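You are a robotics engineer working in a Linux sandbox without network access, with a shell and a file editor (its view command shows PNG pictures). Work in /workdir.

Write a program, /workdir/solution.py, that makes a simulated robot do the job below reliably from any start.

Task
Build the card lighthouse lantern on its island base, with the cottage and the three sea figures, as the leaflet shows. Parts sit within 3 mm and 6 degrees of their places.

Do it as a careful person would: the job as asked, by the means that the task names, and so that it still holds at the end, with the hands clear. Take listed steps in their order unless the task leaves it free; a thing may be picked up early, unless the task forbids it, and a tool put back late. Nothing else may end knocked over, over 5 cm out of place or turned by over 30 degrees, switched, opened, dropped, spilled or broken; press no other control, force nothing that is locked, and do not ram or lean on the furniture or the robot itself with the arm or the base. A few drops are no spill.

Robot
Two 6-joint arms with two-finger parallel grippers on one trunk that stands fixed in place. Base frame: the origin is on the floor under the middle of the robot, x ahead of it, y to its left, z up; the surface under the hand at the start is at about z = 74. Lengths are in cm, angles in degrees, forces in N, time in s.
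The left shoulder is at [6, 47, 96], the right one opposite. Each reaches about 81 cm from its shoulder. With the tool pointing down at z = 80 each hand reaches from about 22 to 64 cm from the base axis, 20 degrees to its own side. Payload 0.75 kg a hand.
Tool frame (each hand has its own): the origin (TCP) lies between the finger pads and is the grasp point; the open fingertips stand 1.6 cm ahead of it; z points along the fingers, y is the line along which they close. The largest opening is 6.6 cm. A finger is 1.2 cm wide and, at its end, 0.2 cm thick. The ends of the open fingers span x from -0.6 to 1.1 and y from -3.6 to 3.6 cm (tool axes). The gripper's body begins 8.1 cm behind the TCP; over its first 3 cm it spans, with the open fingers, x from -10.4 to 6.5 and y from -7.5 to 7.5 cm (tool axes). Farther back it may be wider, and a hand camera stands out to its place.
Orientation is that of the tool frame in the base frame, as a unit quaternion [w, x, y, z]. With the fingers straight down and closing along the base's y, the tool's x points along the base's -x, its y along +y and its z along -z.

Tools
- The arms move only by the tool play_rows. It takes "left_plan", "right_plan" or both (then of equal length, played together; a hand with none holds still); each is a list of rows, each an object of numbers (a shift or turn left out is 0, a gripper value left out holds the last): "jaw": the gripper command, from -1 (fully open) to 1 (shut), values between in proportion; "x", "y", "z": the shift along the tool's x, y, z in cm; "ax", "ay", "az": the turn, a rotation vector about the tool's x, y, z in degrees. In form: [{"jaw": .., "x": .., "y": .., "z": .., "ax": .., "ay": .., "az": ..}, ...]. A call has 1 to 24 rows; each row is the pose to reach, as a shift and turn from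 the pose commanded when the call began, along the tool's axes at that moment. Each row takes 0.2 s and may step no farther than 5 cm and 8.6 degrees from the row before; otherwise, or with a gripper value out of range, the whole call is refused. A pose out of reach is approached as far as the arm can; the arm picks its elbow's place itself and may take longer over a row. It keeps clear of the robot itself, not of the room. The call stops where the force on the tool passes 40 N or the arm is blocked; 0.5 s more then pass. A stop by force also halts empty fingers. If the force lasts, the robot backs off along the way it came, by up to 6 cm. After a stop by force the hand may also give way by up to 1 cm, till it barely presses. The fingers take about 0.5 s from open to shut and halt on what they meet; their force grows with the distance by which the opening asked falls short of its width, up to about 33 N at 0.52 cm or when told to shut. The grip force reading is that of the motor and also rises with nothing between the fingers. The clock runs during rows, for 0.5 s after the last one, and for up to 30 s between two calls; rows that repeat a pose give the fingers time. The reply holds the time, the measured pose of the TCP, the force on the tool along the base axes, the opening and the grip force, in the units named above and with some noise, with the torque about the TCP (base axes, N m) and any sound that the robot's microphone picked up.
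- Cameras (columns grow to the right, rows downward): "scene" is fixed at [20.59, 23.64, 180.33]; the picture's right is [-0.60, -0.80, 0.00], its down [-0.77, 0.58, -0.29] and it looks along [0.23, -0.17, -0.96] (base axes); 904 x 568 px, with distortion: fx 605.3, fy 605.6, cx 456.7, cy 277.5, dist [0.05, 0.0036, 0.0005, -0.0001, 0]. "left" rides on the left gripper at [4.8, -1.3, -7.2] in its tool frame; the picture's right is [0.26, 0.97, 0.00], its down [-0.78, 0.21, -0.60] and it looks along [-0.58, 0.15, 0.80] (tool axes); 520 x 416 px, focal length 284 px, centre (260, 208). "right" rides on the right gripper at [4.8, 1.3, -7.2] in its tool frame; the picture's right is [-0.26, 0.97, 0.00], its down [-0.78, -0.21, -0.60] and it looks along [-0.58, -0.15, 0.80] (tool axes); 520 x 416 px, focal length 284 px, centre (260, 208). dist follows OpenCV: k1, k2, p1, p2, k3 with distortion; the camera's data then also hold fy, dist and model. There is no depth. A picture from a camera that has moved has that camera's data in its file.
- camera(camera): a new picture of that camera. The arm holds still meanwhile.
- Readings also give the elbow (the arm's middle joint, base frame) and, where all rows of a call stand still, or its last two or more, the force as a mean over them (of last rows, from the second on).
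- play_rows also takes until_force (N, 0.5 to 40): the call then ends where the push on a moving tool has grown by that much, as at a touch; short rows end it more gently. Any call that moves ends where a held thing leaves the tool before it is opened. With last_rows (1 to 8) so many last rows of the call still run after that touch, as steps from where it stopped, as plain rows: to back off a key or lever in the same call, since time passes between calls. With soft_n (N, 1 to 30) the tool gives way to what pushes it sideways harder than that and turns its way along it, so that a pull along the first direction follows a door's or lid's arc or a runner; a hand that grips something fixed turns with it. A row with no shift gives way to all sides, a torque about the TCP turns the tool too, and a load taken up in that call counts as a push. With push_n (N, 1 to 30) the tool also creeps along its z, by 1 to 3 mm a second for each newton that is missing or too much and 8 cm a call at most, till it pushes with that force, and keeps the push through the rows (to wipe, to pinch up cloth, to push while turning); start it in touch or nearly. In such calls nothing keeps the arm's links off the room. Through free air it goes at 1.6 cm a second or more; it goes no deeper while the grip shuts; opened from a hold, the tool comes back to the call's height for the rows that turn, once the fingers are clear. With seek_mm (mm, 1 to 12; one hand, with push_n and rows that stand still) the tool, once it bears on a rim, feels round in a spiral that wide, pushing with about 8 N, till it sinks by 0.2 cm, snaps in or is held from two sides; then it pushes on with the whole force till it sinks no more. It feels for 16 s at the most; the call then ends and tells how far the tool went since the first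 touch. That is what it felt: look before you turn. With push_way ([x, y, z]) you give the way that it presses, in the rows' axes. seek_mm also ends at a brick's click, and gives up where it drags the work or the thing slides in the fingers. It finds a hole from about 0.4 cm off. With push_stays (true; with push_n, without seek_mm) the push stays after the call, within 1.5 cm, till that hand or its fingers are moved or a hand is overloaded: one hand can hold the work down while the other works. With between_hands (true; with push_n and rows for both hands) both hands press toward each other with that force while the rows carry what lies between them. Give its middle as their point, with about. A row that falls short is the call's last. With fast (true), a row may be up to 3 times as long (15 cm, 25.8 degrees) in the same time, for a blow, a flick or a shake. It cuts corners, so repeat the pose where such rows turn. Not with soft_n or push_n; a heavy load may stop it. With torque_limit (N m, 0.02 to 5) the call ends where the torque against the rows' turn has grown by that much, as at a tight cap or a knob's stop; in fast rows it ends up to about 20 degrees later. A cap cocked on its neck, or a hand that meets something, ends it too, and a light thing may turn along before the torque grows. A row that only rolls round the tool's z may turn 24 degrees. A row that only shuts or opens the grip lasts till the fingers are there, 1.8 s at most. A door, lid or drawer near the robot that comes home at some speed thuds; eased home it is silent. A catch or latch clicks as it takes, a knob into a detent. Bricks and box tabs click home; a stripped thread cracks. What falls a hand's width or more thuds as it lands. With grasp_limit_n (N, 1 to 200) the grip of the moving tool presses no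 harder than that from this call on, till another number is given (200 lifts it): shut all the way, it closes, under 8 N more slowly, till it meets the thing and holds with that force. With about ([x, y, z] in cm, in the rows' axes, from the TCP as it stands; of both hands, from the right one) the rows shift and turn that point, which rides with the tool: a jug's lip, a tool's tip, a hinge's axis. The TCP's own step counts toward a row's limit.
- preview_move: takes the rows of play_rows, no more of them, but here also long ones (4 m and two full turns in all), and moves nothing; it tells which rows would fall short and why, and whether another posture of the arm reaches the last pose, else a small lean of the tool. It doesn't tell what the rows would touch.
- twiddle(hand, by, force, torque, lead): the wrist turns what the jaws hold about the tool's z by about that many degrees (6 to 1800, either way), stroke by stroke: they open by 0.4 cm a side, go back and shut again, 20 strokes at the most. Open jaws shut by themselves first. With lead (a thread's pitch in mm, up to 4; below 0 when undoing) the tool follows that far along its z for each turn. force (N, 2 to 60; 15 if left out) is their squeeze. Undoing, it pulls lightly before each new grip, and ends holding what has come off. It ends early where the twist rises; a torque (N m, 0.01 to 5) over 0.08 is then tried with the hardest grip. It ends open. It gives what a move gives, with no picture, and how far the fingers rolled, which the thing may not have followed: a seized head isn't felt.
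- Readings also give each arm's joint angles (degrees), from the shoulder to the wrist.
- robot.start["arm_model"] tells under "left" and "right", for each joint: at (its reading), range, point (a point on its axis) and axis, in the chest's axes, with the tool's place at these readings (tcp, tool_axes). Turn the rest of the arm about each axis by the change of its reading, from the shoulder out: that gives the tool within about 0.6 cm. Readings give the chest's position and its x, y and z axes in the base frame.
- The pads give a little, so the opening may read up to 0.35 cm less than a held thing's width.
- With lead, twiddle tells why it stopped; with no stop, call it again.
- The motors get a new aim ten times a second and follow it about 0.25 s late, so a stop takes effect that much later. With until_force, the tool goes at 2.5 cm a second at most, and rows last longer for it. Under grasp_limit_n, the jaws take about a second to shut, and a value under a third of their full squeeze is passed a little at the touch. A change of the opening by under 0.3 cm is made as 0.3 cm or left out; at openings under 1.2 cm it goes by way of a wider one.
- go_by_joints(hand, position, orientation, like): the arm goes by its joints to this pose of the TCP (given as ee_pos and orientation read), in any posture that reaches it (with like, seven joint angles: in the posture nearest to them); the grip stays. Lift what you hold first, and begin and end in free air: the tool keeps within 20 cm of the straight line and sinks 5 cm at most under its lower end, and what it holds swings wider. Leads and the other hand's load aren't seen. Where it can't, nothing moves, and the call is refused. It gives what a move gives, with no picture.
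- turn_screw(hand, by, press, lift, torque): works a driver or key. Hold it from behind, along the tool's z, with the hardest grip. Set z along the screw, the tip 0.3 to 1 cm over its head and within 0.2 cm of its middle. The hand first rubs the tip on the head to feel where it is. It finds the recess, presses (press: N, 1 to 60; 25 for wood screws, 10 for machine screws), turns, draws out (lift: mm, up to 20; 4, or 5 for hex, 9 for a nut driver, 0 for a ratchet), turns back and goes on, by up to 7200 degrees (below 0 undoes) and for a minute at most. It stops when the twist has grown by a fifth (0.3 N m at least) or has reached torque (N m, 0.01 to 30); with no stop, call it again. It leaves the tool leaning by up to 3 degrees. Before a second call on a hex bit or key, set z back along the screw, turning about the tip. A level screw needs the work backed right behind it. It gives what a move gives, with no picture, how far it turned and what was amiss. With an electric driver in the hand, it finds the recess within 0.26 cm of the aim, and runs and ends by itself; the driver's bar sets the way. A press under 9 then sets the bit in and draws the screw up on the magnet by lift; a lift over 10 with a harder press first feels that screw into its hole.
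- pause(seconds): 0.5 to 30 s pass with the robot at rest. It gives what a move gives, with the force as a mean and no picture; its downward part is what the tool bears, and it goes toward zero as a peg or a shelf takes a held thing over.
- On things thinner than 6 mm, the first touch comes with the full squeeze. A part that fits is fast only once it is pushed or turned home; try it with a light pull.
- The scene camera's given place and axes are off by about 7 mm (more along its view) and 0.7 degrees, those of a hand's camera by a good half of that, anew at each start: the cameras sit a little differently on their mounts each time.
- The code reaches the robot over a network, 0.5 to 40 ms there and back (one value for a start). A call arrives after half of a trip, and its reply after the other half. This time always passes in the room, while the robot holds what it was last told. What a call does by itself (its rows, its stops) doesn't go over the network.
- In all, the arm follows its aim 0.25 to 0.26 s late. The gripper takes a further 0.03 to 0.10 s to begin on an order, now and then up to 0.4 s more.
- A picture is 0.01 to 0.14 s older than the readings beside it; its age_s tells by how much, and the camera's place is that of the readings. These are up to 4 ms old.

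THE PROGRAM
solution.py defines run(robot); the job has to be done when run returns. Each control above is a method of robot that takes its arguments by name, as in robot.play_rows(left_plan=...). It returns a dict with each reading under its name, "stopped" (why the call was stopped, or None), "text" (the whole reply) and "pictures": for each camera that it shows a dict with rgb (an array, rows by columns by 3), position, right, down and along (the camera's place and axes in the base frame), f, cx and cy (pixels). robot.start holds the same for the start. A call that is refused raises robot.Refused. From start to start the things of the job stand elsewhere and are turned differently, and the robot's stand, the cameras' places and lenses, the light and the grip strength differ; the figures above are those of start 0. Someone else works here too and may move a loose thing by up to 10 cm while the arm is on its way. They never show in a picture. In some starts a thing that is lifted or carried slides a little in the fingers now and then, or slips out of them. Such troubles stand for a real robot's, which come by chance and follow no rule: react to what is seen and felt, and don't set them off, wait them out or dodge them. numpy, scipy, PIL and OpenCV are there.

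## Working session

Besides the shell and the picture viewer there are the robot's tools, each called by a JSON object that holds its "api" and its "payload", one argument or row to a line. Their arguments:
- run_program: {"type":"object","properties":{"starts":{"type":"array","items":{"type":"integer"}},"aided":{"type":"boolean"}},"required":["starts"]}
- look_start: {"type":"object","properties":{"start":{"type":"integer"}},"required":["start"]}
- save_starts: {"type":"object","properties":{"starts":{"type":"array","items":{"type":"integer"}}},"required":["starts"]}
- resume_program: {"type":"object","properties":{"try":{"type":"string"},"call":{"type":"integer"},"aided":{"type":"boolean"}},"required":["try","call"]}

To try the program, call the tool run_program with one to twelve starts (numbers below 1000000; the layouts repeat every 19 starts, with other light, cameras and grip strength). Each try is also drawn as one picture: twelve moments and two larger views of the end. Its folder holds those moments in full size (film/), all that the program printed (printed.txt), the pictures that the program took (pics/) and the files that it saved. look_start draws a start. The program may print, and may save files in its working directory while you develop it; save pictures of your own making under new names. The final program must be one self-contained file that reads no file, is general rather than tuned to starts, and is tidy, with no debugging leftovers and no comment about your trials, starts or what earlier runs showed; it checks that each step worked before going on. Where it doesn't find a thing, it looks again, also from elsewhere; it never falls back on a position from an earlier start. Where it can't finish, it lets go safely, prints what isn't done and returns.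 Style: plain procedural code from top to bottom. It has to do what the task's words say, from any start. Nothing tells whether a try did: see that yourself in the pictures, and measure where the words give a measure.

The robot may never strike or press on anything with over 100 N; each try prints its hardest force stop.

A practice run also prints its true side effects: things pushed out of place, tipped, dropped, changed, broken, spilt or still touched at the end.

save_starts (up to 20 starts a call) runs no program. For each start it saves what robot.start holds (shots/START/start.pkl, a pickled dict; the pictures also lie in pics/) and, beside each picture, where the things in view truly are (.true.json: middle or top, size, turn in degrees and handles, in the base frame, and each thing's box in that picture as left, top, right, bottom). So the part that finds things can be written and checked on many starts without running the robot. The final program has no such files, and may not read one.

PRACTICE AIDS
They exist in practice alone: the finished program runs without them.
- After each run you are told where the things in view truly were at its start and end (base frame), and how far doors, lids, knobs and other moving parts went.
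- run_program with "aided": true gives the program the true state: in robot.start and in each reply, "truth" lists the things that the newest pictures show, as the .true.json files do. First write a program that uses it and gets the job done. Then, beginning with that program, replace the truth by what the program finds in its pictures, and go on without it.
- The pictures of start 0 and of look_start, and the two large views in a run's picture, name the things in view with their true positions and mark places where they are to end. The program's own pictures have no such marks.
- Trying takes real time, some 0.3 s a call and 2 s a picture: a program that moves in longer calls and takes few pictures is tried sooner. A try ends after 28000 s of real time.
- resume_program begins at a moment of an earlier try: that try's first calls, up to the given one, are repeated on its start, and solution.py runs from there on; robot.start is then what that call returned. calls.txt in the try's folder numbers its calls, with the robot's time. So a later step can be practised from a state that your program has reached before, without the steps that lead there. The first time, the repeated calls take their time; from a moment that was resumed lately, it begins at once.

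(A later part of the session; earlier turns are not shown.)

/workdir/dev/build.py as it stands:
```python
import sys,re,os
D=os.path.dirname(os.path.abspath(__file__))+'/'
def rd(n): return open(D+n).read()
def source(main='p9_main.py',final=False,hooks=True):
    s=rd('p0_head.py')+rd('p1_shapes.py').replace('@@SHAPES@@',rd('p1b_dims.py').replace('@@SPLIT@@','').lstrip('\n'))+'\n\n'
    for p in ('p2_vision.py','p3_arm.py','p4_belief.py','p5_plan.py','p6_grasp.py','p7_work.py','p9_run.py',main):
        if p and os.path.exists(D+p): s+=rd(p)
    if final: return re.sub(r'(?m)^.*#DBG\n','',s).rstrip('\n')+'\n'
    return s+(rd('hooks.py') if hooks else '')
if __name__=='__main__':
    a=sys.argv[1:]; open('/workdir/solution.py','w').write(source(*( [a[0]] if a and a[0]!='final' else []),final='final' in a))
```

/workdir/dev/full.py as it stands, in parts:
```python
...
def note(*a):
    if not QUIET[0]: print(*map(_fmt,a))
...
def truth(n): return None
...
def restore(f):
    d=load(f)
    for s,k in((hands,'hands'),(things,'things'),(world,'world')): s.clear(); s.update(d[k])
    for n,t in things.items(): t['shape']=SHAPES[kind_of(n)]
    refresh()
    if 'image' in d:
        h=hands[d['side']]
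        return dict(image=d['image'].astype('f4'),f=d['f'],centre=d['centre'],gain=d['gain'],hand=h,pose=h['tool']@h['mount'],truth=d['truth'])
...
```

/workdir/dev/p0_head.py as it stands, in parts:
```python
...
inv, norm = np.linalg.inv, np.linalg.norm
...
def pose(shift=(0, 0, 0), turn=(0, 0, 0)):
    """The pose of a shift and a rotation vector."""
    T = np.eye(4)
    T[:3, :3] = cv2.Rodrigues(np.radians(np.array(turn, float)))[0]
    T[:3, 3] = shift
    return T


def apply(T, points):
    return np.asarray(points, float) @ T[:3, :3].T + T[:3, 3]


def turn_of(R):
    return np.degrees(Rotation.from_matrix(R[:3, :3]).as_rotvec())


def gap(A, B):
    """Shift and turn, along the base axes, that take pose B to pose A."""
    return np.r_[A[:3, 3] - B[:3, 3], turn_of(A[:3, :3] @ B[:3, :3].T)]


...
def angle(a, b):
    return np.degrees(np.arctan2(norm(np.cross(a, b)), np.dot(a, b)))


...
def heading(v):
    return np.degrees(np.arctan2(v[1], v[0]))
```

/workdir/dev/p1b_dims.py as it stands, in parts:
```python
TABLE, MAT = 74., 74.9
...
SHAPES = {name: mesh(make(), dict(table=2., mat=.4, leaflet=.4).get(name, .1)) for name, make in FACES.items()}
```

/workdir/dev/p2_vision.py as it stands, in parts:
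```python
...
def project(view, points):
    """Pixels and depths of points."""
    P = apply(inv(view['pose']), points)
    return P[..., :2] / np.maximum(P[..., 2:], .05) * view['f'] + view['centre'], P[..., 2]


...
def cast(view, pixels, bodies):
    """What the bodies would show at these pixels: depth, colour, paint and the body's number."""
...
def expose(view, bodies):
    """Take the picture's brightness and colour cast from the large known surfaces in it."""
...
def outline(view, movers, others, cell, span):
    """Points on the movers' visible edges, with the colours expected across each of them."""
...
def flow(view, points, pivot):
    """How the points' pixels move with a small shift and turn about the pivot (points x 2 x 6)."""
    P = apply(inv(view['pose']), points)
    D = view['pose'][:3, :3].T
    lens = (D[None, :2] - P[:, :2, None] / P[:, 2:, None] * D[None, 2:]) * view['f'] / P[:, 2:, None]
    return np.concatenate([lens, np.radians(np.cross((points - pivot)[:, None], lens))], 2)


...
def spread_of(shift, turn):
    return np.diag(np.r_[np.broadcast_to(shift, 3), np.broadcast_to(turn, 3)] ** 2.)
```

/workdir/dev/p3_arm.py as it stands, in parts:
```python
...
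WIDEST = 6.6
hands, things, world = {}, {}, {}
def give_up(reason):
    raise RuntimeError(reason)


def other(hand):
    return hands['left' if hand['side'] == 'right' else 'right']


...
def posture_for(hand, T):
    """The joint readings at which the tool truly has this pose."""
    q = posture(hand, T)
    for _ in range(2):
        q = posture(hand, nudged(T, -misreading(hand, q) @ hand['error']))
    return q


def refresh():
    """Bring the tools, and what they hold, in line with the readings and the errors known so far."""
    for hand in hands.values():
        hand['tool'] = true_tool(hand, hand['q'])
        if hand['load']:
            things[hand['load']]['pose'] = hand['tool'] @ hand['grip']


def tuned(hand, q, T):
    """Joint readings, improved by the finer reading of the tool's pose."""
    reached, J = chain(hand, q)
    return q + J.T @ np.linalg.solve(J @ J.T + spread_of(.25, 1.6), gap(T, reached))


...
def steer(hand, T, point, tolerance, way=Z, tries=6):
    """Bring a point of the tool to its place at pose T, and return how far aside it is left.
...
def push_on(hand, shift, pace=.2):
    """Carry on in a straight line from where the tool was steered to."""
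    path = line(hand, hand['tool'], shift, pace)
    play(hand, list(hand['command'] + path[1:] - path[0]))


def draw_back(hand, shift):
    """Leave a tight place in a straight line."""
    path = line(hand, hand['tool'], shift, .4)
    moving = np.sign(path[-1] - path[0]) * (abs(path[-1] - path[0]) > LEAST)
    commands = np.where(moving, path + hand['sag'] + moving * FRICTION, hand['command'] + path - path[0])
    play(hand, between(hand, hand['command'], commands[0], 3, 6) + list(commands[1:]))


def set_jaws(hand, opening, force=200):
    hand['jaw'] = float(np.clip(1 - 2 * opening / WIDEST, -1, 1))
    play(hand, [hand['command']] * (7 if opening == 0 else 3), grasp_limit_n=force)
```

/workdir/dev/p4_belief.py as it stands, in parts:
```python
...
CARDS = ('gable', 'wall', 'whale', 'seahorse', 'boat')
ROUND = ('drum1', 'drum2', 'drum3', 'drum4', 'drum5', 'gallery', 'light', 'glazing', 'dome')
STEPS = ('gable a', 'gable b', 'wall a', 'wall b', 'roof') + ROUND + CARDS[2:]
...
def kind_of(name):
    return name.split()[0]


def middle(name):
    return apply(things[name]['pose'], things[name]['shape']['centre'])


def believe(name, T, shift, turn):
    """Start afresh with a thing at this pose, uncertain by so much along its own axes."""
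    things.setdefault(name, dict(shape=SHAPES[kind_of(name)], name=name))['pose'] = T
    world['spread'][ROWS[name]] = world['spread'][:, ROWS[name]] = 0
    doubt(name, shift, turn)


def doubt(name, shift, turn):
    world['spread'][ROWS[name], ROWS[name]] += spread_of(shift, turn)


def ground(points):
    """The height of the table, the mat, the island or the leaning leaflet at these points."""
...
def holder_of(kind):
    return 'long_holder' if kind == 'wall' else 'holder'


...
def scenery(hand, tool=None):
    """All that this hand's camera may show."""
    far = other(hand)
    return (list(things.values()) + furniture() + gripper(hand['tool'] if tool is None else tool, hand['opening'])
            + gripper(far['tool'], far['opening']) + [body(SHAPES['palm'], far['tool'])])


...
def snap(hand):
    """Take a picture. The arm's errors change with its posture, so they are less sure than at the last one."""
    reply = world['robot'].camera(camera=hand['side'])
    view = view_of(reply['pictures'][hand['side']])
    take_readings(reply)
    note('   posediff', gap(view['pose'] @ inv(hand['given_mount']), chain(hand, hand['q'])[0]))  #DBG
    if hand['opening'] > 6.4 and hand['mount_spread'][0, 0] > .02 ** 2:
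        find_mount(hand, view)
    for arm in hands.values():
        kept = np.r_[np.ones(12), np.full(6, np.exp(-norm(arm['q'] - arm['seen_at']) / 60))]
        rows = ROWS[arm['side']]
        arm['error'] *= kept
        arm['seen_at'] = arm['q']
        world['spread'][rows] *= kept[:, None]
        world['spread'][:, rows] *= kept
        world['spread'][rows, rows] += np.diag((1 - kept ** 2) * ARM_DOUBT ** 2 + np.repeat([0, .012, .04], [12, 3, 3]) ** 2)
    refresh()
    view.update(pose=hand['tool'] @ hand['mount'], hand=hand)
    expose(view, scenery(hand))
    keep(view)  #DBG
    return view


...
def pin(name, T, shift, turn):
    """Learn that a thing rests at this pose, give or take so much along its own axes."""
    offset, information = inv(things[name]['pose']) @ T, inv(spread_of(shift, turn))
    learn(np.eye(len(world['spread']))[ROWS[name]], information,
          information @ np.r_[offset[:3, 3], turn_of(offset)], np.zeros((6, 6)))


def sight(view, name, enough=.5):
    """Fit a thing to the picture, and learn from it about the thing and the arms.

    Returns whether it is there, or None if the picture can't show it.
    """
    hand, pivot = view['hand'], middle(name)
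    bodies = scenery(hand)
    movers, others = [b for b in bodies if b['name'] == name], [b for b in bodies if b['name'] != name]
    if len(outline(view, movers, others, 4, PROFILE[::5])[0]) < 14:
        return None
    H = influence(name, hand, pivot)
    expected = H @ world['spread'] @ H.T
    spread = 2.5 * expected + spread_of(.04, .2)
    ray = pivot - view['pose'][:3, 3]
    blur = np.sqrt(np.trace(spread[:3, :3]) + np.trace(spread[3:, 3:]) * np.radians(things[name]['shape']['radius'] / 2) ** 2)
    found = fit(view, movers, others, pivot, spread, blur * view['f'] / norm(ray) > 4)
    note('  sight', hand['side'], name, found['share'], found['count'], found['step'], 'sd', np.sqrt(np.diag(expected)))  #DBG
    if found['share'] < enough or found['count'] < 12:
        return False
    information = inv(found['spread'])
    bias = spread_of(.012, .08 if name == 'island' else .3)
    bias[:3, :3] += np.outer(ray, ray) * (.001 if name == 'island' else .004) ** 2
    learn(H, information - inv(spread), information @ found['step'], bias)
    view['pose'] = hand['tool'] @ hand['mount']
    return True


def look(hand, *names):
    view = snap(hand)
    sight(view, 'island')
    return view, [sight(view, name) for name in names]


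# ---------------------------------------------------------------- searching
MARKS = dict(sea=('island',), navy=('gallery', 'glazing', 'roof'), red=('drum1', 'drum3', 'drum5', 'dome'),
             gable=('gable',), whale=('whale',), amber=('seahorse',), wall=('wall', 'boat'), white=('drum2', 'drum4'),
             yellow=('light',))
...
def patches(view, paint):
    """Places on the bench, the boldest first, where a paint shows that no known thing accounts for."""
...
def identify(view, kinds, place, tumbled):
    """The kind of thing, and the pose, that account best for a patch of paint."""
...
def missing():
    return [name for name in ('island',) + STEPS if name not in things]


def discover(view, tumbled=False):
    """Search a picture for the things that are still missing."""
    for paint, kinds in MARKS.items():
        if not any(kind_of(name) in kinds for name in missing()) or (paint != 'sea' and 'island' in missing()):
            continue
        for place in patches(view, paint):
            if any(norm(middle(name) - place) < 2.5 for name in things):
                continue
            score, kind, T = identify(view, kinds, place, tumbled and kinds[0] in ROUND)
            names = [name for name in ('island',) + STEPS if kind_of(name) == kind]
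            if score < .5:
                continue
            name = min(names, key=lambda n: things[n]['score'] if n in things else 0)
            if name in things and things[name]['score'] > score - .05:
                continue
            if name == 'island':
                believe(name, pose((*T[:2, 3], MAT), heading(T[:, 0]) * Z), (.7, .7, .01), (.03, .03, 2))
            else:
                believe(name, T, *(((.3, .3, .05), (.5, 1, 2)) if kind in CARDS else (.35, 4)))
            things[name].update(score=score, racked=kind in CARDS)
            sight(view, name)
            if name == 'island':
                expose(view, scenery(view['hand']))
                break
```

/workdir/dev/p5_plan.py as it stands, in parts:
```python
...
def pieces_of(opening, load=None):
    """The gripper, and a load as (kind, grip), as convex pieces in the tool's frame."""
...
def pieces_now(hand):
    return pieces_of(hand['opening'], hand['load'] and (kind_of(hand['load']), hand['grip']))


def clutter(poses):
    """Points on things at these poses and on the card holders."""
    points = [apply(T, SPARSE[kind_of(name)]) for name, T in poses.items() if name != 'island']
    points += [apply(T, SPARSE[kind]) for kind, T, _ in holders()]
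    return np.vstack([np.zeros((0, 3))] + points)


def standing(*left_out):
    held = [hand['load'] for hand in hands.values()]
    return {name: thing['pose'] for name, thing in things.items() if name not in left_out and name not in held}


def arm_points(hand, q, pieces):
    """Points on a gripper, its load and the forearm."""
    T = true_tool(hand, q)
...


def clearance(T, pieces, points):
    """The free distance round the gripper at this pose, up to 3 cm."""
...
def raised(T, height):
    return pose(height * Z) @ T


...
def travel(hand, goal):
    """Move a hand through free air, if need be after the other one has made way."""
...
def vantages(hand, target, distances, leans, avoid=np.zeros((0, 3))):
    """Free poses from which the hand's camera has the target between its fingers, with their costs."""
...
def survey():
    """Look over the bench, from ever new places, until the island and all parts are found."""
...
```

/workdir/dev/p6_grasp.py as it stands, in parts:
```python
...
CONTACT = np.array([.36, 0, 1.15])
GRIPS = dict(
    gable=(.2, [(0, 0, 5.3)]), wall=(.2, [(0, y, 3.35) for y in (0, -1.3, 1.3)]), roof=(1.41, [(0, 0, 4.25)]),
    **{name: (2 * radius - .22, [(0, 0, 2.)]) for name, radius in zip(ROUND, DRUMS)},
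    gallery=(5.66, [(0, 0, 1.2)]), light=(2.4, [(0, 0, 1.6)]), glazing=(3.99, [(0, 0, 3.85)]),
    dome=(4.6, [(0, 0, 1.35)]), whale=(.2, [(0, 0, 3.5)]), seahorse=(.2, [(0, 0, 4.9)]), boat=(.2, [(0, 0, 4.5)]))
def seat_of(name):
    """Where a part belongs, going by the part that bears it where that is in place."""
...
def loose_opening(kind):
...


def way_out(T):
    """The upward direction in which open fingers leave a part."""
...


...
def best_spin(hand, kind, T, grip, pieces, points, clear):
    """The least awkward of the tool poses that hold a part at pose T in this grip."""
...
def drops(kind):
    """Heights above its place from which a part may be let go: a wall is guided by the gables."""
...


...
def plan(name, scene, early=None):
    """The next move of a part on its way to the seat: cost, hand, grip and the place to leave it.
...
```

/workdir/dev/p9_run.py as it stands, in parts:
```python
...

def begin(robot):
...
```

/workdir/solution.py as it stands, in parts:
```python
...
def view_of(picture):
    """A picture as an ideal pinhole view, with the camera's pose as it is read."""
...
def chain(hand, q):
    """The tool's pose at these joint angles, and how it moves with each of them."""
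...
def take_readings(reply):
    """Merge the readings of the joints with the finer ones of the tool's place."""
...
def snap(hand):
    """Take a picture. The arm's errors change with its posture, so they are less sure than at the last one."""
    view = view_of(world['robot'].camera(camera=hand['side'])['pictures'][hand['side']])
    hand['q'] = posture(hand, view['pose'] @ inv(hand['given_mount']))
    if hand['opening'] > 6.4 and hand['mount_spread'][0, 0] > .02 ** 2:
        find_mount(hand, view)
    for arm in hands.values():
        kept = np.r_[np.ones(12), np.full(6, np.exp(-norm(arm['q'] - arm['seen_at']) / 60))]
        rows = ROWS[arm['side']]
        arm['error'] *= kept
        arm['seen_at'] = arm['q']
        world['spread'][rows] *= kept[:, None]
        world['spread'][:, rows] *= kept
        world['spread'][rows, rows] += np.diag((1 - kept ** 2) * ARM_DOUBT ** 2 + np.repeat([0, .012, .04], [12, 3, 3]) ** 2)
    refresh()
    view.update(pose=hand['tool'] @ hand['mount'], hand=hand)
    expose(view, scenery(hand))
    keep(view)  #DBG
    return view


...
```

```bash
cd /workdir; cat > dev/p7_work.py <<'E'
# ---------------------------------------------------------------- taking and leaving

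def confirm(views, name):
    """Whether any of the pictures shows a thing at or near the pose believed."""
    for _ in range(2):
        if any([sight(view, name) for view in views]):
            return True
        doubt(name, .35, 7)
    return False


def holding(hand):
    width = GRIPS[kind_of(hand['load'])][0]
    return max(width - .6, .035) < hand['opening'] < width + .3


def take(hand, name, grip):
    """Look at a part from close by, grip it and lift it."""
    kind = kind_of(name)
    pieces, points = pieces_of(loose_opening(kind)), clutter(standing(name))
    hold = inv(things[name]['pose']) @ best_spin(hand, kind, things[name]['pose'], grip, pieces, points, 4)[1]
    T = things[name]['pose'] @ hold
    way, wide = way_out(T), pieces_of(WIDEST)
    opening = WIDEST if min(clearance(pose(h * way) @ T, wide, points) for h in (0, 4)) > .7 else loose_opening(kind)
    set_jaws(hand, opening)
    travel(hand, posture_for(hand, pose(4 * way - 3 * T[:3, 2]) @ T))
    for height, tolerance in ((2.6, .1), (2.6, .1), (None, None)):
        view = look(hand)
        if not confirm([view], name):
            give_up(f'the {kind} is not where it was')
        T = things[name]['pose'] @ hold
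        if height is None or norm(apply(pose(height * way) @ T, CONTACT) - apply(hand['tool'], CONTACT)) < .22:
            break
        steer(hand, pose(height * way) @ T, CONTACT, tolerance, way)
    if kind in CARDS:
        steer(hand, T, CONTACT, .05, way)
    else:
        push_on(hand, apply(T, CONTACT) - apply(hand['tool'], CONTACT), .3)
    miss = gap(inv(hand['tool']) @ T @ pose(CONTACT), pose(CONTACT))
    note('  grasp miss', miss, truth(name))  #DBG
    if norm(miss[:3]) > .6:
        give_up(f'the hand did not reach the {kind}')
    set_jaws(hand, 0, 200 if kind in CARDS else 10)
    hand.update(load=name, grip=pose(CONTACT + miss[:3] * (1, 0, 1), miss[3:] * Y) @ pose(-CONTACT) @ inv(hold))
    if things[name].pop('racked', False):
        world['empty holders'].append((holder_of(kind), things[name]['pose'], None))
    things[name]['seated'] = False
    believe(name, hand['tool'] @ hand['grip'], .12, 2.5)
    note('  gripped', name, hand['opening'])  #DBG
    if not holding(hand):
        give_up(f'the {kind} was not gripped')
    draw_back(hand, 3.5 * Z)


def neighbours(name, T):
    """The two parts of the model that are nearest to a pose."""
    built = [part for part, thing in things.items() if thing.get('seated') and part != name]
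    return sorted((part for part in built if norm(middle(part) - T[:3, 3]) < 6.5),
                  key=lambda part: norm(middle(part) - T[:3, 3]))[:2]


def insight(hand, tool, name, fixed):
    """How much a picture from this pose of a hand tells about a part's place against fixed things."""
    view, bodies = dict(hand['lens'], pose=tool @ hand['mount']), scenery(hand, tool)
    spread = np.zeros((6, 6))
    for names in ([name], fixed):
        points, _, normals, _ = outline(view, [b for b in bodies if b['name'] in names],
                                        [b for b in bodies if b['name'] not in names], 6, np.array([-2., 2.]))
        J = np.einsum('ni,nij->nj', normals, flow(view, points, things[name]['pose'][:3, 3]))
        spread += inv(J.T @ J + inv(spread_of(.5, 5)))
    return inv(spread + spread_of(.01, .2))


def post_watch(hand, name, T):
    """Bring the free hand's camera to where it best sees a part meet its place, the tool at pose T."""
    far, before = other(hand), hand['tool']
    set_jaws(far, WIDEST)
    sweep = np.vstack([arm_points(hand, posture_for(hand, raised(T, h)), pieces_now(hand)) for h in (0, 4, 8)])
    foot = (T @ hand['grip'])[:3, 3]
    hand['tool'] = raised(T, 1)
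    things[name]['pose'] = hand['tool'] @ hand['grip']
    fixed = ['island'] + neighbours(name, T @ hand['grip'])
    own, best = insight(hand, hand['tool'], name, fixed), (np.inf, None)
    for cost, tool in vantages(far, foot + 1.5 * Z, (17, 21, 26), (5, 20, 35), sweep)[:40]:
        spread = inv(own + insight(far, tool, name, fixed))
        cost += 40 * np.sqrt(np.trace(spread[:3, :3]) + np.trace(spread[3:5, 3:5]) * .05 ** 2)
        best = min(best, (cost, tool), key=lambda entry: entry[0])
    refresh()
    note('  watch', best[0], best[1] is not None and best[1][:3, 3] - foot)  #DBG
    if best[1] is not None:
        travel(far, posture_for(far, best[1]))
    return [hand] + [far] * (best[1] is not None)


def watch(eyes, name):
    """Look at a part, and at what it joins, with these hands."""
    views = [look(hand) for hand in eyes]
    for part in neighbours(name, things[name]['pose']):
        for view in views:
            sight(view, part)
    return confirm(views, name)


def leave(hand, name, place):
    """Lower a held part into a place, let go, and return whether it sits there."""
    kind, support = kind_of(name), things[place['support']]
    pieces, points = pieces_of(loose_opening(kind)), clutter(standing())
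    options = [(*best_spin(hand, kind, raised(place['pose'], drop), inv(hand['grip']), pieces, points, place['clear'] - drop), drop)
               for drop in drops(kind)]
    cost, T, drop = min(options, key=lambda option: option[0] + .2 * option[2])
    if cost == np.inf:
        give_up(f'the {kind} is held so that it cannot be put in place')
    target = inv(support['pose']) @ raised(T, -drop) @ hand['grip']

    def aim(height):
        return raised(support['pose'] @ target @ inv(hand['grip']), height)

    def miss(height):
        return (aim(height) @ hand['grip'] - things[name]['pose'])[:3, 3]

    travel(hand, posture_for(hand, aim(place['clear'] + .5)))
    doubt(name, .12, 2.5)
    eyes = post_watch(hand, name, T)
    steer(hand, aim(place['clear']), hand['grip'][:3, 3], .2)
    hover = place['entry'] + .35
    for _ in range(12):
        if not (holding(hand) and watch(eyes, name)):
            give_up(f'the {kind} is no longer in the hand')
        note('  hover', name, miss(hover), gap(aim(0), hand['tool'])[3:], truth(name))  #DBG
        if norm(miss(hover)[:2]) > .075 or abs(miss(hover)[2]) > .3:
            steer(hand, aim(hover), hand['grip'][:3, 3], .045)
            continue
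        push_on(hand, (miss(drop)[2] - .1) * Z)
        note('  sunk', name, miss(drop), truth(name))  #DBG
        if miss(drop)[2] < -.2:
            push_on(hand, -.4 * Z)
            note('  sunk more', name, miss(drop), truth(name))  #DBG
        if miss(drop)[2] > -.2:
            break
        draw_back(hand, (miss(hover)[2] + .8) * Z)
        doubt(name, .08, 2)
    else:
        give_up(f'the {kind} does not go in')
    watch(eyes, name)  #DBG
    note('  in', name, miss(drop), truth(name))  #DBG
    T = support['pose'] @ target
    let_go(hand)
    believe(name, T, .15, 3)
    seen = watch(eyes, name)
    offset = inv(support['pose'] @ target) @ things[name]['pose']
    note('  left', name, seen, offset[:3, 3], turn_of(offset), truth(name))  #DBG
    sits = seen and norm(offset[:3, 3]) < .25 and angle(offset[:3, 2], Z) < 5
    if sits and kind in ROUND:
        pin(name, support['pose'] @ target, (.03, .03, .015), (.2, .2, 90))
    return sits


def let_go(hand):
    name, hand['load'] = hand['load'], None
    set_jaws(hand, loose_opening(kind_of(name)))
    draw_back(hand, 4 * way_out(hand['tool']))
    if clearance(hand['tool'], pieces_of(WIDEST), clutter(standing())) > .5:
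        set_jaws(hand, WIDEST)


def fit_part(name):
    for _ in range(3):
        cost, hand, grip, place = plan(name, standing(name))
        note('PLAN', name, cost, hand['side'], angle(-Z, grip[:3, 2]), place['pose'][:3, 3])  #DBG
        if cost == np.inf:
            give_up(f'the {kind_of(name)} cannot be reached')
        take(hand, name, grip)
        if leave(hand, name, place) and norm(place['pose'][:3, 3] - seat_of(name)['pose'][:3, 3]) < 1:
            things[name].update(seated=True, score=2)
            return
    give_up(f'the {kind_of(name)} does not sit')


E
python - <<'E'
s=open('dev/p4_belief.py').read()
s=s.replace('''def look(hand, *names):
    view = snap(hand)
    sight(view, 'island')
    return view, [sight(view, name) for name in names]
''','''def look(hand):
    """A picture, with the camera's pose corrected by the island where that shows."""
    view = snap(hand)
    if 'island' in things:
        sight(view, 'island')
    return view
''')
s=s.replace('''    hand, pivot = view['hand'], middle(name)
''','''    hand, pivot = view['hand'], middle(name)
    view['pose'] = hand['tool'] @ hand['mount']
''')
open('dev/p4_belief.py','w').write(s)
s=open('dev/p5_plan.py').read()
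s=s.replace('''    view = snap(hand)
    if 'island' in things:
        sight(view, 'island')
    return view
''','''    return look(hand)
''')
open('dev/p5_plan.py','w').write(s)
E
cat >> dev/p9_run.py <<'E'
def sort_cards():
    """Of two equal cards, take first the one that stands in the way of the other."""
    for a, b in (STEPS[0:2], STEPS[2:4]):
        if middle(a)[1] > middle(b)[1]:
            first, second = things[a]['pose'], things[b]['pose']
            believe(a, second, .2, 1.5)
            believe(b, first, .2, 1.5)


E
cat > dev/p9_main.py <<'E'
def run(robot):
    begin(robot)
    survey()
    if missing():
        print('Not found:', ', '.join(missing()))
        return
    for n in things: note('FOUND', n, middle(n), turn_of(things[n]['pose']), things[n]['score'], truth(n))  #DBG
    pin('island', things['island']['pose'], .001, .001)
    sort_cards()
    for name in STEPS:
        fit_part(name)
E
python dev/build.py
cat > tmp/s1.py <<'E'
import sys; sys.path.insert(0,'/workdir/dev')
from full import *
# replay discover on saved survey pictures
files=sorted(glob.glob(f'/workdir/runs/{int(sys.argv[1]):03d}_*/s0*.pk'))[:int(sys.argv[2])]
T={}
for f in files:
    v=restore(f); isl=things.get('island'); things.clear(); things.update(T); world['empty holders']=[]
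    if isl: things['island']=isl; sight(v,'island')
    print(f[-7:]); t0=time.time(); discover(v); T=dict(things); print(time.time()-t0,missing())
E
export OMP_NUM_THREADS=1 OPENBLAS_NUM_THREADS=1; python tmp/s1.py 8 8 | grep -v sight
```

```text
s001.pk
  identify [48.75 5.00 76.70] ('island',) False 0.70 island
  identify [34.75 -8.00 76.70] ('gallery', 'glazing', 'roof') False 0.53 roof
  identify [52.25 24.00 76.70] ('gallery', 'glazing', 'roof') False 0.77 glazing
  identify [56.00 25.50 76.70] ('gallery', 'glazing', 'roof') False 0.65 glazing
  identify [34.50 -4.00 76.70] ('gallery', 'glazing', 'roof') False 0.13 roof
  identify [43.00 19.50 76.70] ('drum1', 'drum3', 'drum5', 'dome') False 0.87 dome
  identify [68.75 28.50 76.70] ('drum1', 'drum3', 'drum5', 'dome') False 0.85 drum5
  identify [57.50 14.25 76.70] ('drum1', 'drum3', 'drum5', 'dome') False 0.79 drum1
  identify [59.50 -20.50 76.70] ('gable',) False 0.81 gable
  identify [52.50 15.50 76.70] ('seahorse',) False 0.00 seahorse
  identify [39.50 8.25 76.70] ('wall', 'boat') False 0.03 wall
  identify [42.50 5.50 76.70] ('wall', 'boat') False 0.16 wall
  identify [38.50 4.25 76.70] ('wall', 'boat') False 0.04 boat
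  identify [39.50 8.25 76.70] ('drum2', 'drum4') False 0.95 drum4
  identify [42.50 5.50 76.70] ('drum2', 'drum4') False 0.93 drum4
  identify [38.50 4.25 76.70] ('drum2', 'drum4') False 0.94 drum4
  identify [52.50 15.50 76.70] ('light',) False 0.86 light
17.84665060043335 ['gable b', 'wall a', 'wall b', 'drum2', 'drum3', 'gallery', 'whale', 'seahorse', 'boat']
s002.pk
  identify [39.50 34.50 76.70] ('drum1', 'drum3', 'drum5', 'dome') False 0.83 drum3
1.014089822769165 ['gable b', 'wall a', 'wall b', 'drum2', 'gallery', 'whale', 'seahorse', 'boat']
s003.pk
  identify [31.00 37.25 76.70] ('gallery', 'glazing', 'roof') False 0.90 gallery
  identify [61.00 43.50 76.70] ('gallery', 'glazing', 'roof') False 0.23 gallery
  identify [63.00 43.00 76.70] ('gable',) False 0.08 gable
  identify [50.75 58.50 76.70] ('gable',) False 0.08 gable
  identify [61.00 43.50 76.70] ('whale',) False 0.05 whale
  identify [51.50 40.25 76.70] ('wall', 'boat') False 0.03 wall
  identify [64.50 43.50 76.70] ('wall', 'boat') False 0.10 wall
  identify [50.75 59.50 76.70] ('wall', 'boat') False 0.13 boat
  identify [53.50 36.75 76.70] ('wall', 'boat') False 0.01 boat
  identify [61.00 41.50 76.70] ('wall', 'boat') False 0.05 boat
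  identify [51.50 40.25 76.70] ('drum2', 'drum4') False 0.93 drum2
  identify [50.75 59.50 76.70] ('drum2', 'drum4') False 0.13 drum4
  identify [64.50 43.75 76.70] ('drum2', 'drum4') False 0.02 drum2
  identify [53.50 36.75 76.70] ('drum2', 'drum4') False 0 None
  identify [61.50 41.00 76.70] ('drum2', 'drum4') False 0.01 drum4
6.505422115325928 ['gable b', 'wall a', 'wall b', 'whale', 'seahorse', 'boat']
s004.pk
  identify [60.75 55.50 76.70] ('gable',) False 0.06 gable
  identify [63.50 41.75 76.70] ('gable',) False 0.08 gable
  identify [57.00 46.25 76.70] ('gable',) False 0.02 gable
  identify [65.75 59.00 76.70] ('gable',) False 0.03 gable
  identify [55.00 55.50 76.70] ('gable',) False 0.07 gable
  identify [55.75 50.25 76.70] ('gable',) False 0.06 gable
  identify [58.25 50.50 76.70] ('whale',) False 0.01 whale
  identify [55.50 53.50 76.70] ('whale',) False 0.04 whale
  identify [58.25 46.50 76.70] ('whale',) False 0.06 whale
  identify [61.25 53.25 76.70] ('whale',) False 0.03 whale
  identify [62.00 57.25 76.70] ('whale',) False 0.06 whale
  identify [67.25 61.75 76.70] ('whale',) False 0.04 whale
  identify [78.00 16.25 76.70] ('wall', 'boat') False 0 None
  identify [74.00 17.25 76.70] ('wall', 'boat') False 0.04 wall
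  identify [80.75 13.25 76.70] ('wall', 'boat') False 0 None
  identify [70.25 18.75 76.70] ('wall', 'boat') False 0.00 wall
  identify [53.75 54.50 76.70] ('wall', 'boat') False 0.03 boat
  identify [65.25 57.50 76.70] ('wall', 'boat') False 0.04 boat
3.182584524154663 ['gable b', 'wall a', 'wall b', 'whale', 'seahorse', 'boat']
s005.pk
  identify [60.25 -31.00 76.70] ('gable',) False 0.84 gable
  identify [63.75 -33.00 76.70] ('gable',) False 0 None
  identify [44.50 -22.75 76.70] ('gable',) False 0.18 gable
  identify [37.75 -8.25 76.70] ('whale',) False 0 None
  identify [44.25 -20.75 76.70] ('whale',) False 0.86 whale
  identify [53.00 -22.75 76.70] ('wall', 'boat') False 0.86 wall
  identify [52.75 -29.75 76.70] ('wall', 'boat') False 0.83 wall
  identify [53.00 -33.75 76.70] ('wall', 'boat') False 0.79 boat
4.276643991470337 ['seahorse']
s006.pk
  identify [46.00 -31.75 76.70] ('seahorse',) False 0.88 seahorse
0.5222775936126709 []
s007.pk
2.4318695068359375e-05 []
s008.pk
2.6941299438476562e-05 []
```

```bash
cd /workdir; python - <<'E'
s=open('dev/p4_belief.py').read()
a=s.index("def discover(")
s=s[:a]+'''def overlaps(kind, T, name):
    """Whether a thing of this kind at pose T would stand in a known one."""
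    theirs = apply(things[name]['pose'], things[name]['shape']['points'][::7])
    return norm(theirs[:, :2] - apply(T, SHAPES[kind]['centre'])[:2], axis=1).min() < (2.5 if kind in CARDS else 1)


def discover(view, tumbled=False):
    """Search a picture for the things that are still missing."""
    for paint, kinds in MARKS.items():
        if not any(kind_of(name) in kinds for name in missing()) or (paint != 'sea' and 'island' in missing()):
            continue
        for place in patches(view, paint):
            explained = cast(view, project(view, place[None])[0], list(things.values()))[3][0] >= 0
            if explained or (kinds[0] in CARDS and ground(place) != MAT and place[1] > 0):
                continue
            score, kind, T = identify(view, kinds, place, tumbled and kinds[0] in ROUND)
            if score < .55 or any(overlaps(kind, T, name) for name in things if name != 'island'):
                continue
            names = [name for name in ('island',) + STEPS if kind_of(name) == kind]
            name = min(names, key=lambda n: things[n]['score'] if n in things else 0)
            if name in things and things[name]['score'] > score - .05:
                continue
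            if name == 'island':
                believe(name, pose((*T[:2, 3], MAT), heading(T[:, 0]) * Z), (.7, .7, .01), (.03, .03, 2))
            else:
                believe(name, T, *(((.3, .3, .05), (.5, 1, 2)) if kind in CARDS else (.35, 4)))
            things[name].update(score=score, racked=kind in CARDS)
            sight(view, name)
            if name == 'island':
                expose(view, scenery(view['hand']))
                break


'''
open('dev/p4_belief.py','w').write(s)
E
export OMP_NUM_THREADS=1 OPENBLAS_NUM_THREADS=1; python tmp/s1.py 8 8 | grep -v sight | tail -22; python dev/build.py
```

```text
  identify [51.50 40.25 76.70] ('drum2', 'drum4') False 0.93 drum2
  identify [50.75 59.50 76.70] ('drum2', 'drum4') False 0.13 drum4
  identify [64.50 43.75 76.70] ('drum2', 'drum4') False 0.02 drum2
  identify [61.50 41.00 76.70] ('drum2', 'drum4') False 0.01 drum4
4.941270112991333 ['gable b', 'wall a', 'wall b', 'whale', 'seahorse', 'boat']
s004.pk
0.2084343433380127 ['gable b', 'wall a', 'wall b', 'whale', 'seahorse', 'boat']
s005.pk
  identify [60.25 -31.00 76.70] ('gable',) False 0.81 gable
  identify [44.50 -22.75 76.70] ('gable',) False 0.19 gable
  identify [44.25 -20.75 76.70] ('whale',) False 0.85 whale
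  identify [53.00 -22.75 76.70] ('wall', 'boat') False 0.86 wall
  identify [52.75 -30.00 76.70] ('wall', 'boat') False 0.84 wall
3.3445985317230225 ['seahorse', 'boat']
s006.pk
  identify [46.00 -31.75 76.70] ('seahorse',) False 0.87 seahorse
  identify [37.50 -21.75 76.70] ('wall', 'boat') False 0.91 boat
1.216127634048462 []
s007.pk
2.3126602172851562e-05 []
s008.pk
2.0742416381835938e-05 []
```

{"api": "run_program", "payload": {
  "starts": [14],
  "aided": true
}}

```text
start 14: the program crashed; ended at 5 s after 5 calls; force stops 0; side effects: none; picture: runs/011_start14/film.png
truly, at the start (base frame, cm): widest tower drum middle [60.1, 16.2, 76.5], turned 164.0 degrees; wide tower drum middle [54.5, 39.8, 75.6], turned 10.0 degrees; medium tower drum middle [41.5, 37.1, 75.6], turned 4.0 degrees; narrow tower drum middle [40.5, 6.6, 76.5], turned 151.0 degrees; narrowest tower drum middle [71.8, 30.3, 75.6], turned 115.0 degrees; tower gallery middle [31.6, 37.3, 75.0], turned -112.0 degrees; battery tea light middle [53.0, 15.9, 76.4], turned -40.0 degrees; lantern glazing middle [52.8, 24.7, 76.9], turned 101.0 degrees; lantern dome middle [43.2, 19.7, 76.8], turned -100.0 degrees; cottage gable middle [60.5, -21.0, 78.5], turned -90.0 degrees; cottage gable middle [60.5, -30.5, 78.5], turned -90.0 degrees; cottage wall middle [53.0, -20.4, 76.9], turned -90.0 degrees; cottage wall middle [53.0, -30.4, 76.9], turned -90.0 degrees; cottage roof middle [35.9, -10.5, 77.4], turned -120.0 degrees; whale figure middle [45.0, -21.1, 77.2], turned -90.0 degrees; seahorse figure middle [45.0, -30.5, 78.1], turned -90.0 degrees
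truly, at the end (base frame, cm): widest tower drum middle [60.1, 16.2, 76.5], turned 164.0 degrees; wide tower drum middle [54.5, 39.8, 75.6], turned 10.0 degrees; medium tower drum middle [41.5, 37.1, 75.6], turned 4.0 degrees; narrow tower drum middle [40.5, 6.6, 76.5], turned 151.0 degrees; narrowest tower drum middle [71.8, 30.3, 75.6], turned 115.0 degrees; tower gallery middle [31.6, 37.3, 75.0], turned -112.0 degrees; battery tea light middle [53.0, 15.9, 76.4], turned -40.0 degrees; lantern glazing middle [52.8, 24.7, 76.9], turned 101.0 degrees; lantern dome middle [43.2, 19.7, 76.8], turned -100.0 degrees; cottage gable middle [60.5, -21.0, 78.5], turned -90.0 degrees; cottage gable middle [60.5, -30.5, 78.5], turned -90.0 degrees; cottage wall middle [53.0, -20.4, 76.9], turned -90.0 degrees; cottage wall middle [53.0, -30.4, 76.9], turned -90.0 degrees; cottage roof middle [35.9, -10.5, 77.4], turned -120.0 degrees; whale figure middle [45.0, -21.1, 77.2], turned -90.0 degrees; seahorse figure middle [45.0, -30.5, 78.1], turned -90.0 degrees
Traceback (most recent call last):
  File "solution.py", line 1640, in run
    _run(_Spy(robot))
    ~~~~^^^^^^^^^^^^^
  File "solution.py", line 1594, in run
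    survey()
    ~~~~~~^^
  File "solution.py", line 1224, in survey
    view = inspect(hand, (x, y * np.sign(hand['shoulder'][1]), MAT), distance, lean, nth)
  File "solution.py", line 1210, in inspect
    return look(hand)
  File "solution.py", line 948, in look
    view = snap(hand)
  File "solution.py", line 856, in snap
    take_readings(reply)
    ~~~~~~~~~~~~~^^^^^^^
  File "solution.py", line 671, in take_readings
    q = np.delete(reply[side + '_joint angles'], 2) * [mirror, 1, 1, mirror, 1, mirror]
                  ~~~~~^^^^^^^^^^^^^^^^^^^^^^^^
KeyError: 'left_joint angles'
```

```bash
cd /workdir; python - <<'E'
s=open('dev/p4_belief.py').read()
s=s.replace('''    reply = world['robot'].camera(camera=hand['side'])
    view = view_of(reply['pictures'][hand['side']])
    take_readings(reply)
    note('   posediff', gap(view['pose'] @ inv(hand['given_mount']), chain(hand, hand['q'])[0]))  #DBG
''','''    view = view_of(world['robot'].camera(camera=hand['side'])['pictures'][hand['side']])
    note('   posediff', gap(view['pose'] @ inv(hand['given_mount']), chain(hand, hand['q'])[0]))  #DBG
    hand['q'] = tuned(hand, hand['q'], view['pose'] @ inv(hand['given_mount']))
''')
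open('dev/p4_belief.py','w').write(s)
E
python dev/build.py; wc -l solution.py
```

```text
1641 solution.py
```

{"api": "run_program", "payload": {
  "starts": [14],
  "aided": true
}}

```text
start 14: the program crashed; ended at 306 s after 109 calls; force stops 0; side effects: lantern gable is still touched; picture: runs/012_start14/film.png
truly, at the start (base frame, cm): widest tower drum middle [60.1, 16.2, 76.5], turned 164.0 degrees; wide tower drum middle [54.5, 39.8, 75.6], turned 10.0 degrees; medium tower drum middle [41.5, 37.1, 75.6], turned 4.0 degrees; narrow tower drum middle [40.5, 6.6, 76.5], turned 151.0 degrees; narrowest tower drum middle [71.8, 30.3, 75.6], turned 115.0 degrees; tower gallery middle [31.6, 37.3, 75.0], turned -112.0 degrees; battery tea light middle [53.0, 15.9, 76.4], turned -40.0 degrees; lantern glazing middle [52.8, 24.7, 76.9], turned 101.0 degrees; lantern dome middle [43.2, 19.7, 76.8], turned -100.0 degrees; cottage gable middle [60.5, -21.0, 78.5], turned -90.0 degrees; cottage gable middle [60.5, -30.5, 78.5], turned -90.0 degrees; cottage wall middle [53.0, -20.4, 76.9], turned -90.0 degrees; cottage wall middle [53.0, -30.4, 76.9], turned -90.0 degrees; cottage roof middle [35.9, -10.5, 77.4], turned -120.0 degrees; whale figure middle [45.0, -21.1, 77.2], turned -90.0 degrees; seahorse figure middle [45.0, -30.5, 78.1], turned -90.0 degrees
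truly, at the end (base frame, cm): widest tower drum middle [60.1, 16.2, 76.5], turned 164.0 degrees; wide tower drum middle [54.5, 39.8, 75.6], turned 10.0 degrees; medium tower drum middle [41.5, 37.1, 75.6], turned 4.0 degrees; narrow tower drum middle [40.5, 6.6, 76.5], turned 151.0 degrees; narrowest tower drum middle [71.8, 30.3, 75.6], turned 115.0 degrees; tower gallery middle [31.6, 37.3, 75.0], turned -112.0 degrees; battery tea light middle [53.0, 15.9, 76.4], turned -40.0 degrees; lantern glazing middle [52.8, 24.7, 76.9], turned 101.0 degrees; lantern dome middle [43.2, 19.7, 76.8], turned -100.0 degrees; cottage gable middle [60.5, -21.0, 78.5], turned -90.0 degrees; cottage gable middle [54.7, -4.5, 80.4], turned -180.0 degrees; cottage wall middle [53.0, -20.4, 76.9], turned -90.0 degrees; cottage wall middle [53.0, -30.4, 76.9], turned -90.0 degrees; cottage roof middle [35.9, -10.5, 77.4], turned -120.0 degrees; whale figure middle [45.0, -21.1, 77.2], turned -90.0 degrees; seahorse figure middle [45.0, -30.5, 78.1], turned -90.0 degrees
Traceback (most recent call last):
  File "solution.py", line 1639, in run
    _run(_Spy(robot))
    ~~~~^^^^^^^^^^^^^
  File "solution.py", line 1601, in run
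    fit_part(name)
    ~~~~~~~~^^^^^^
  File "solution.py", line 1554, in fit_part
    if leave(hand, name, place) and norm(place['pose'][:3, 3] - seat_of(name)['pose'][:3, 3]) < 1:
       ~~~~~^^^^^^^^^^^^^^^^^^^
  File "solution.py", line 1524, in leave
    give_up(f'the {kind} does not go in')
    ~~~~~~~^^^^^^^^^^^^^^^^^^^^^^^^^^^^^^
  File "solution.py", line 597, in give_up
    raise RuntimeError(reason)
RuntimeError: the gable does not go in
```

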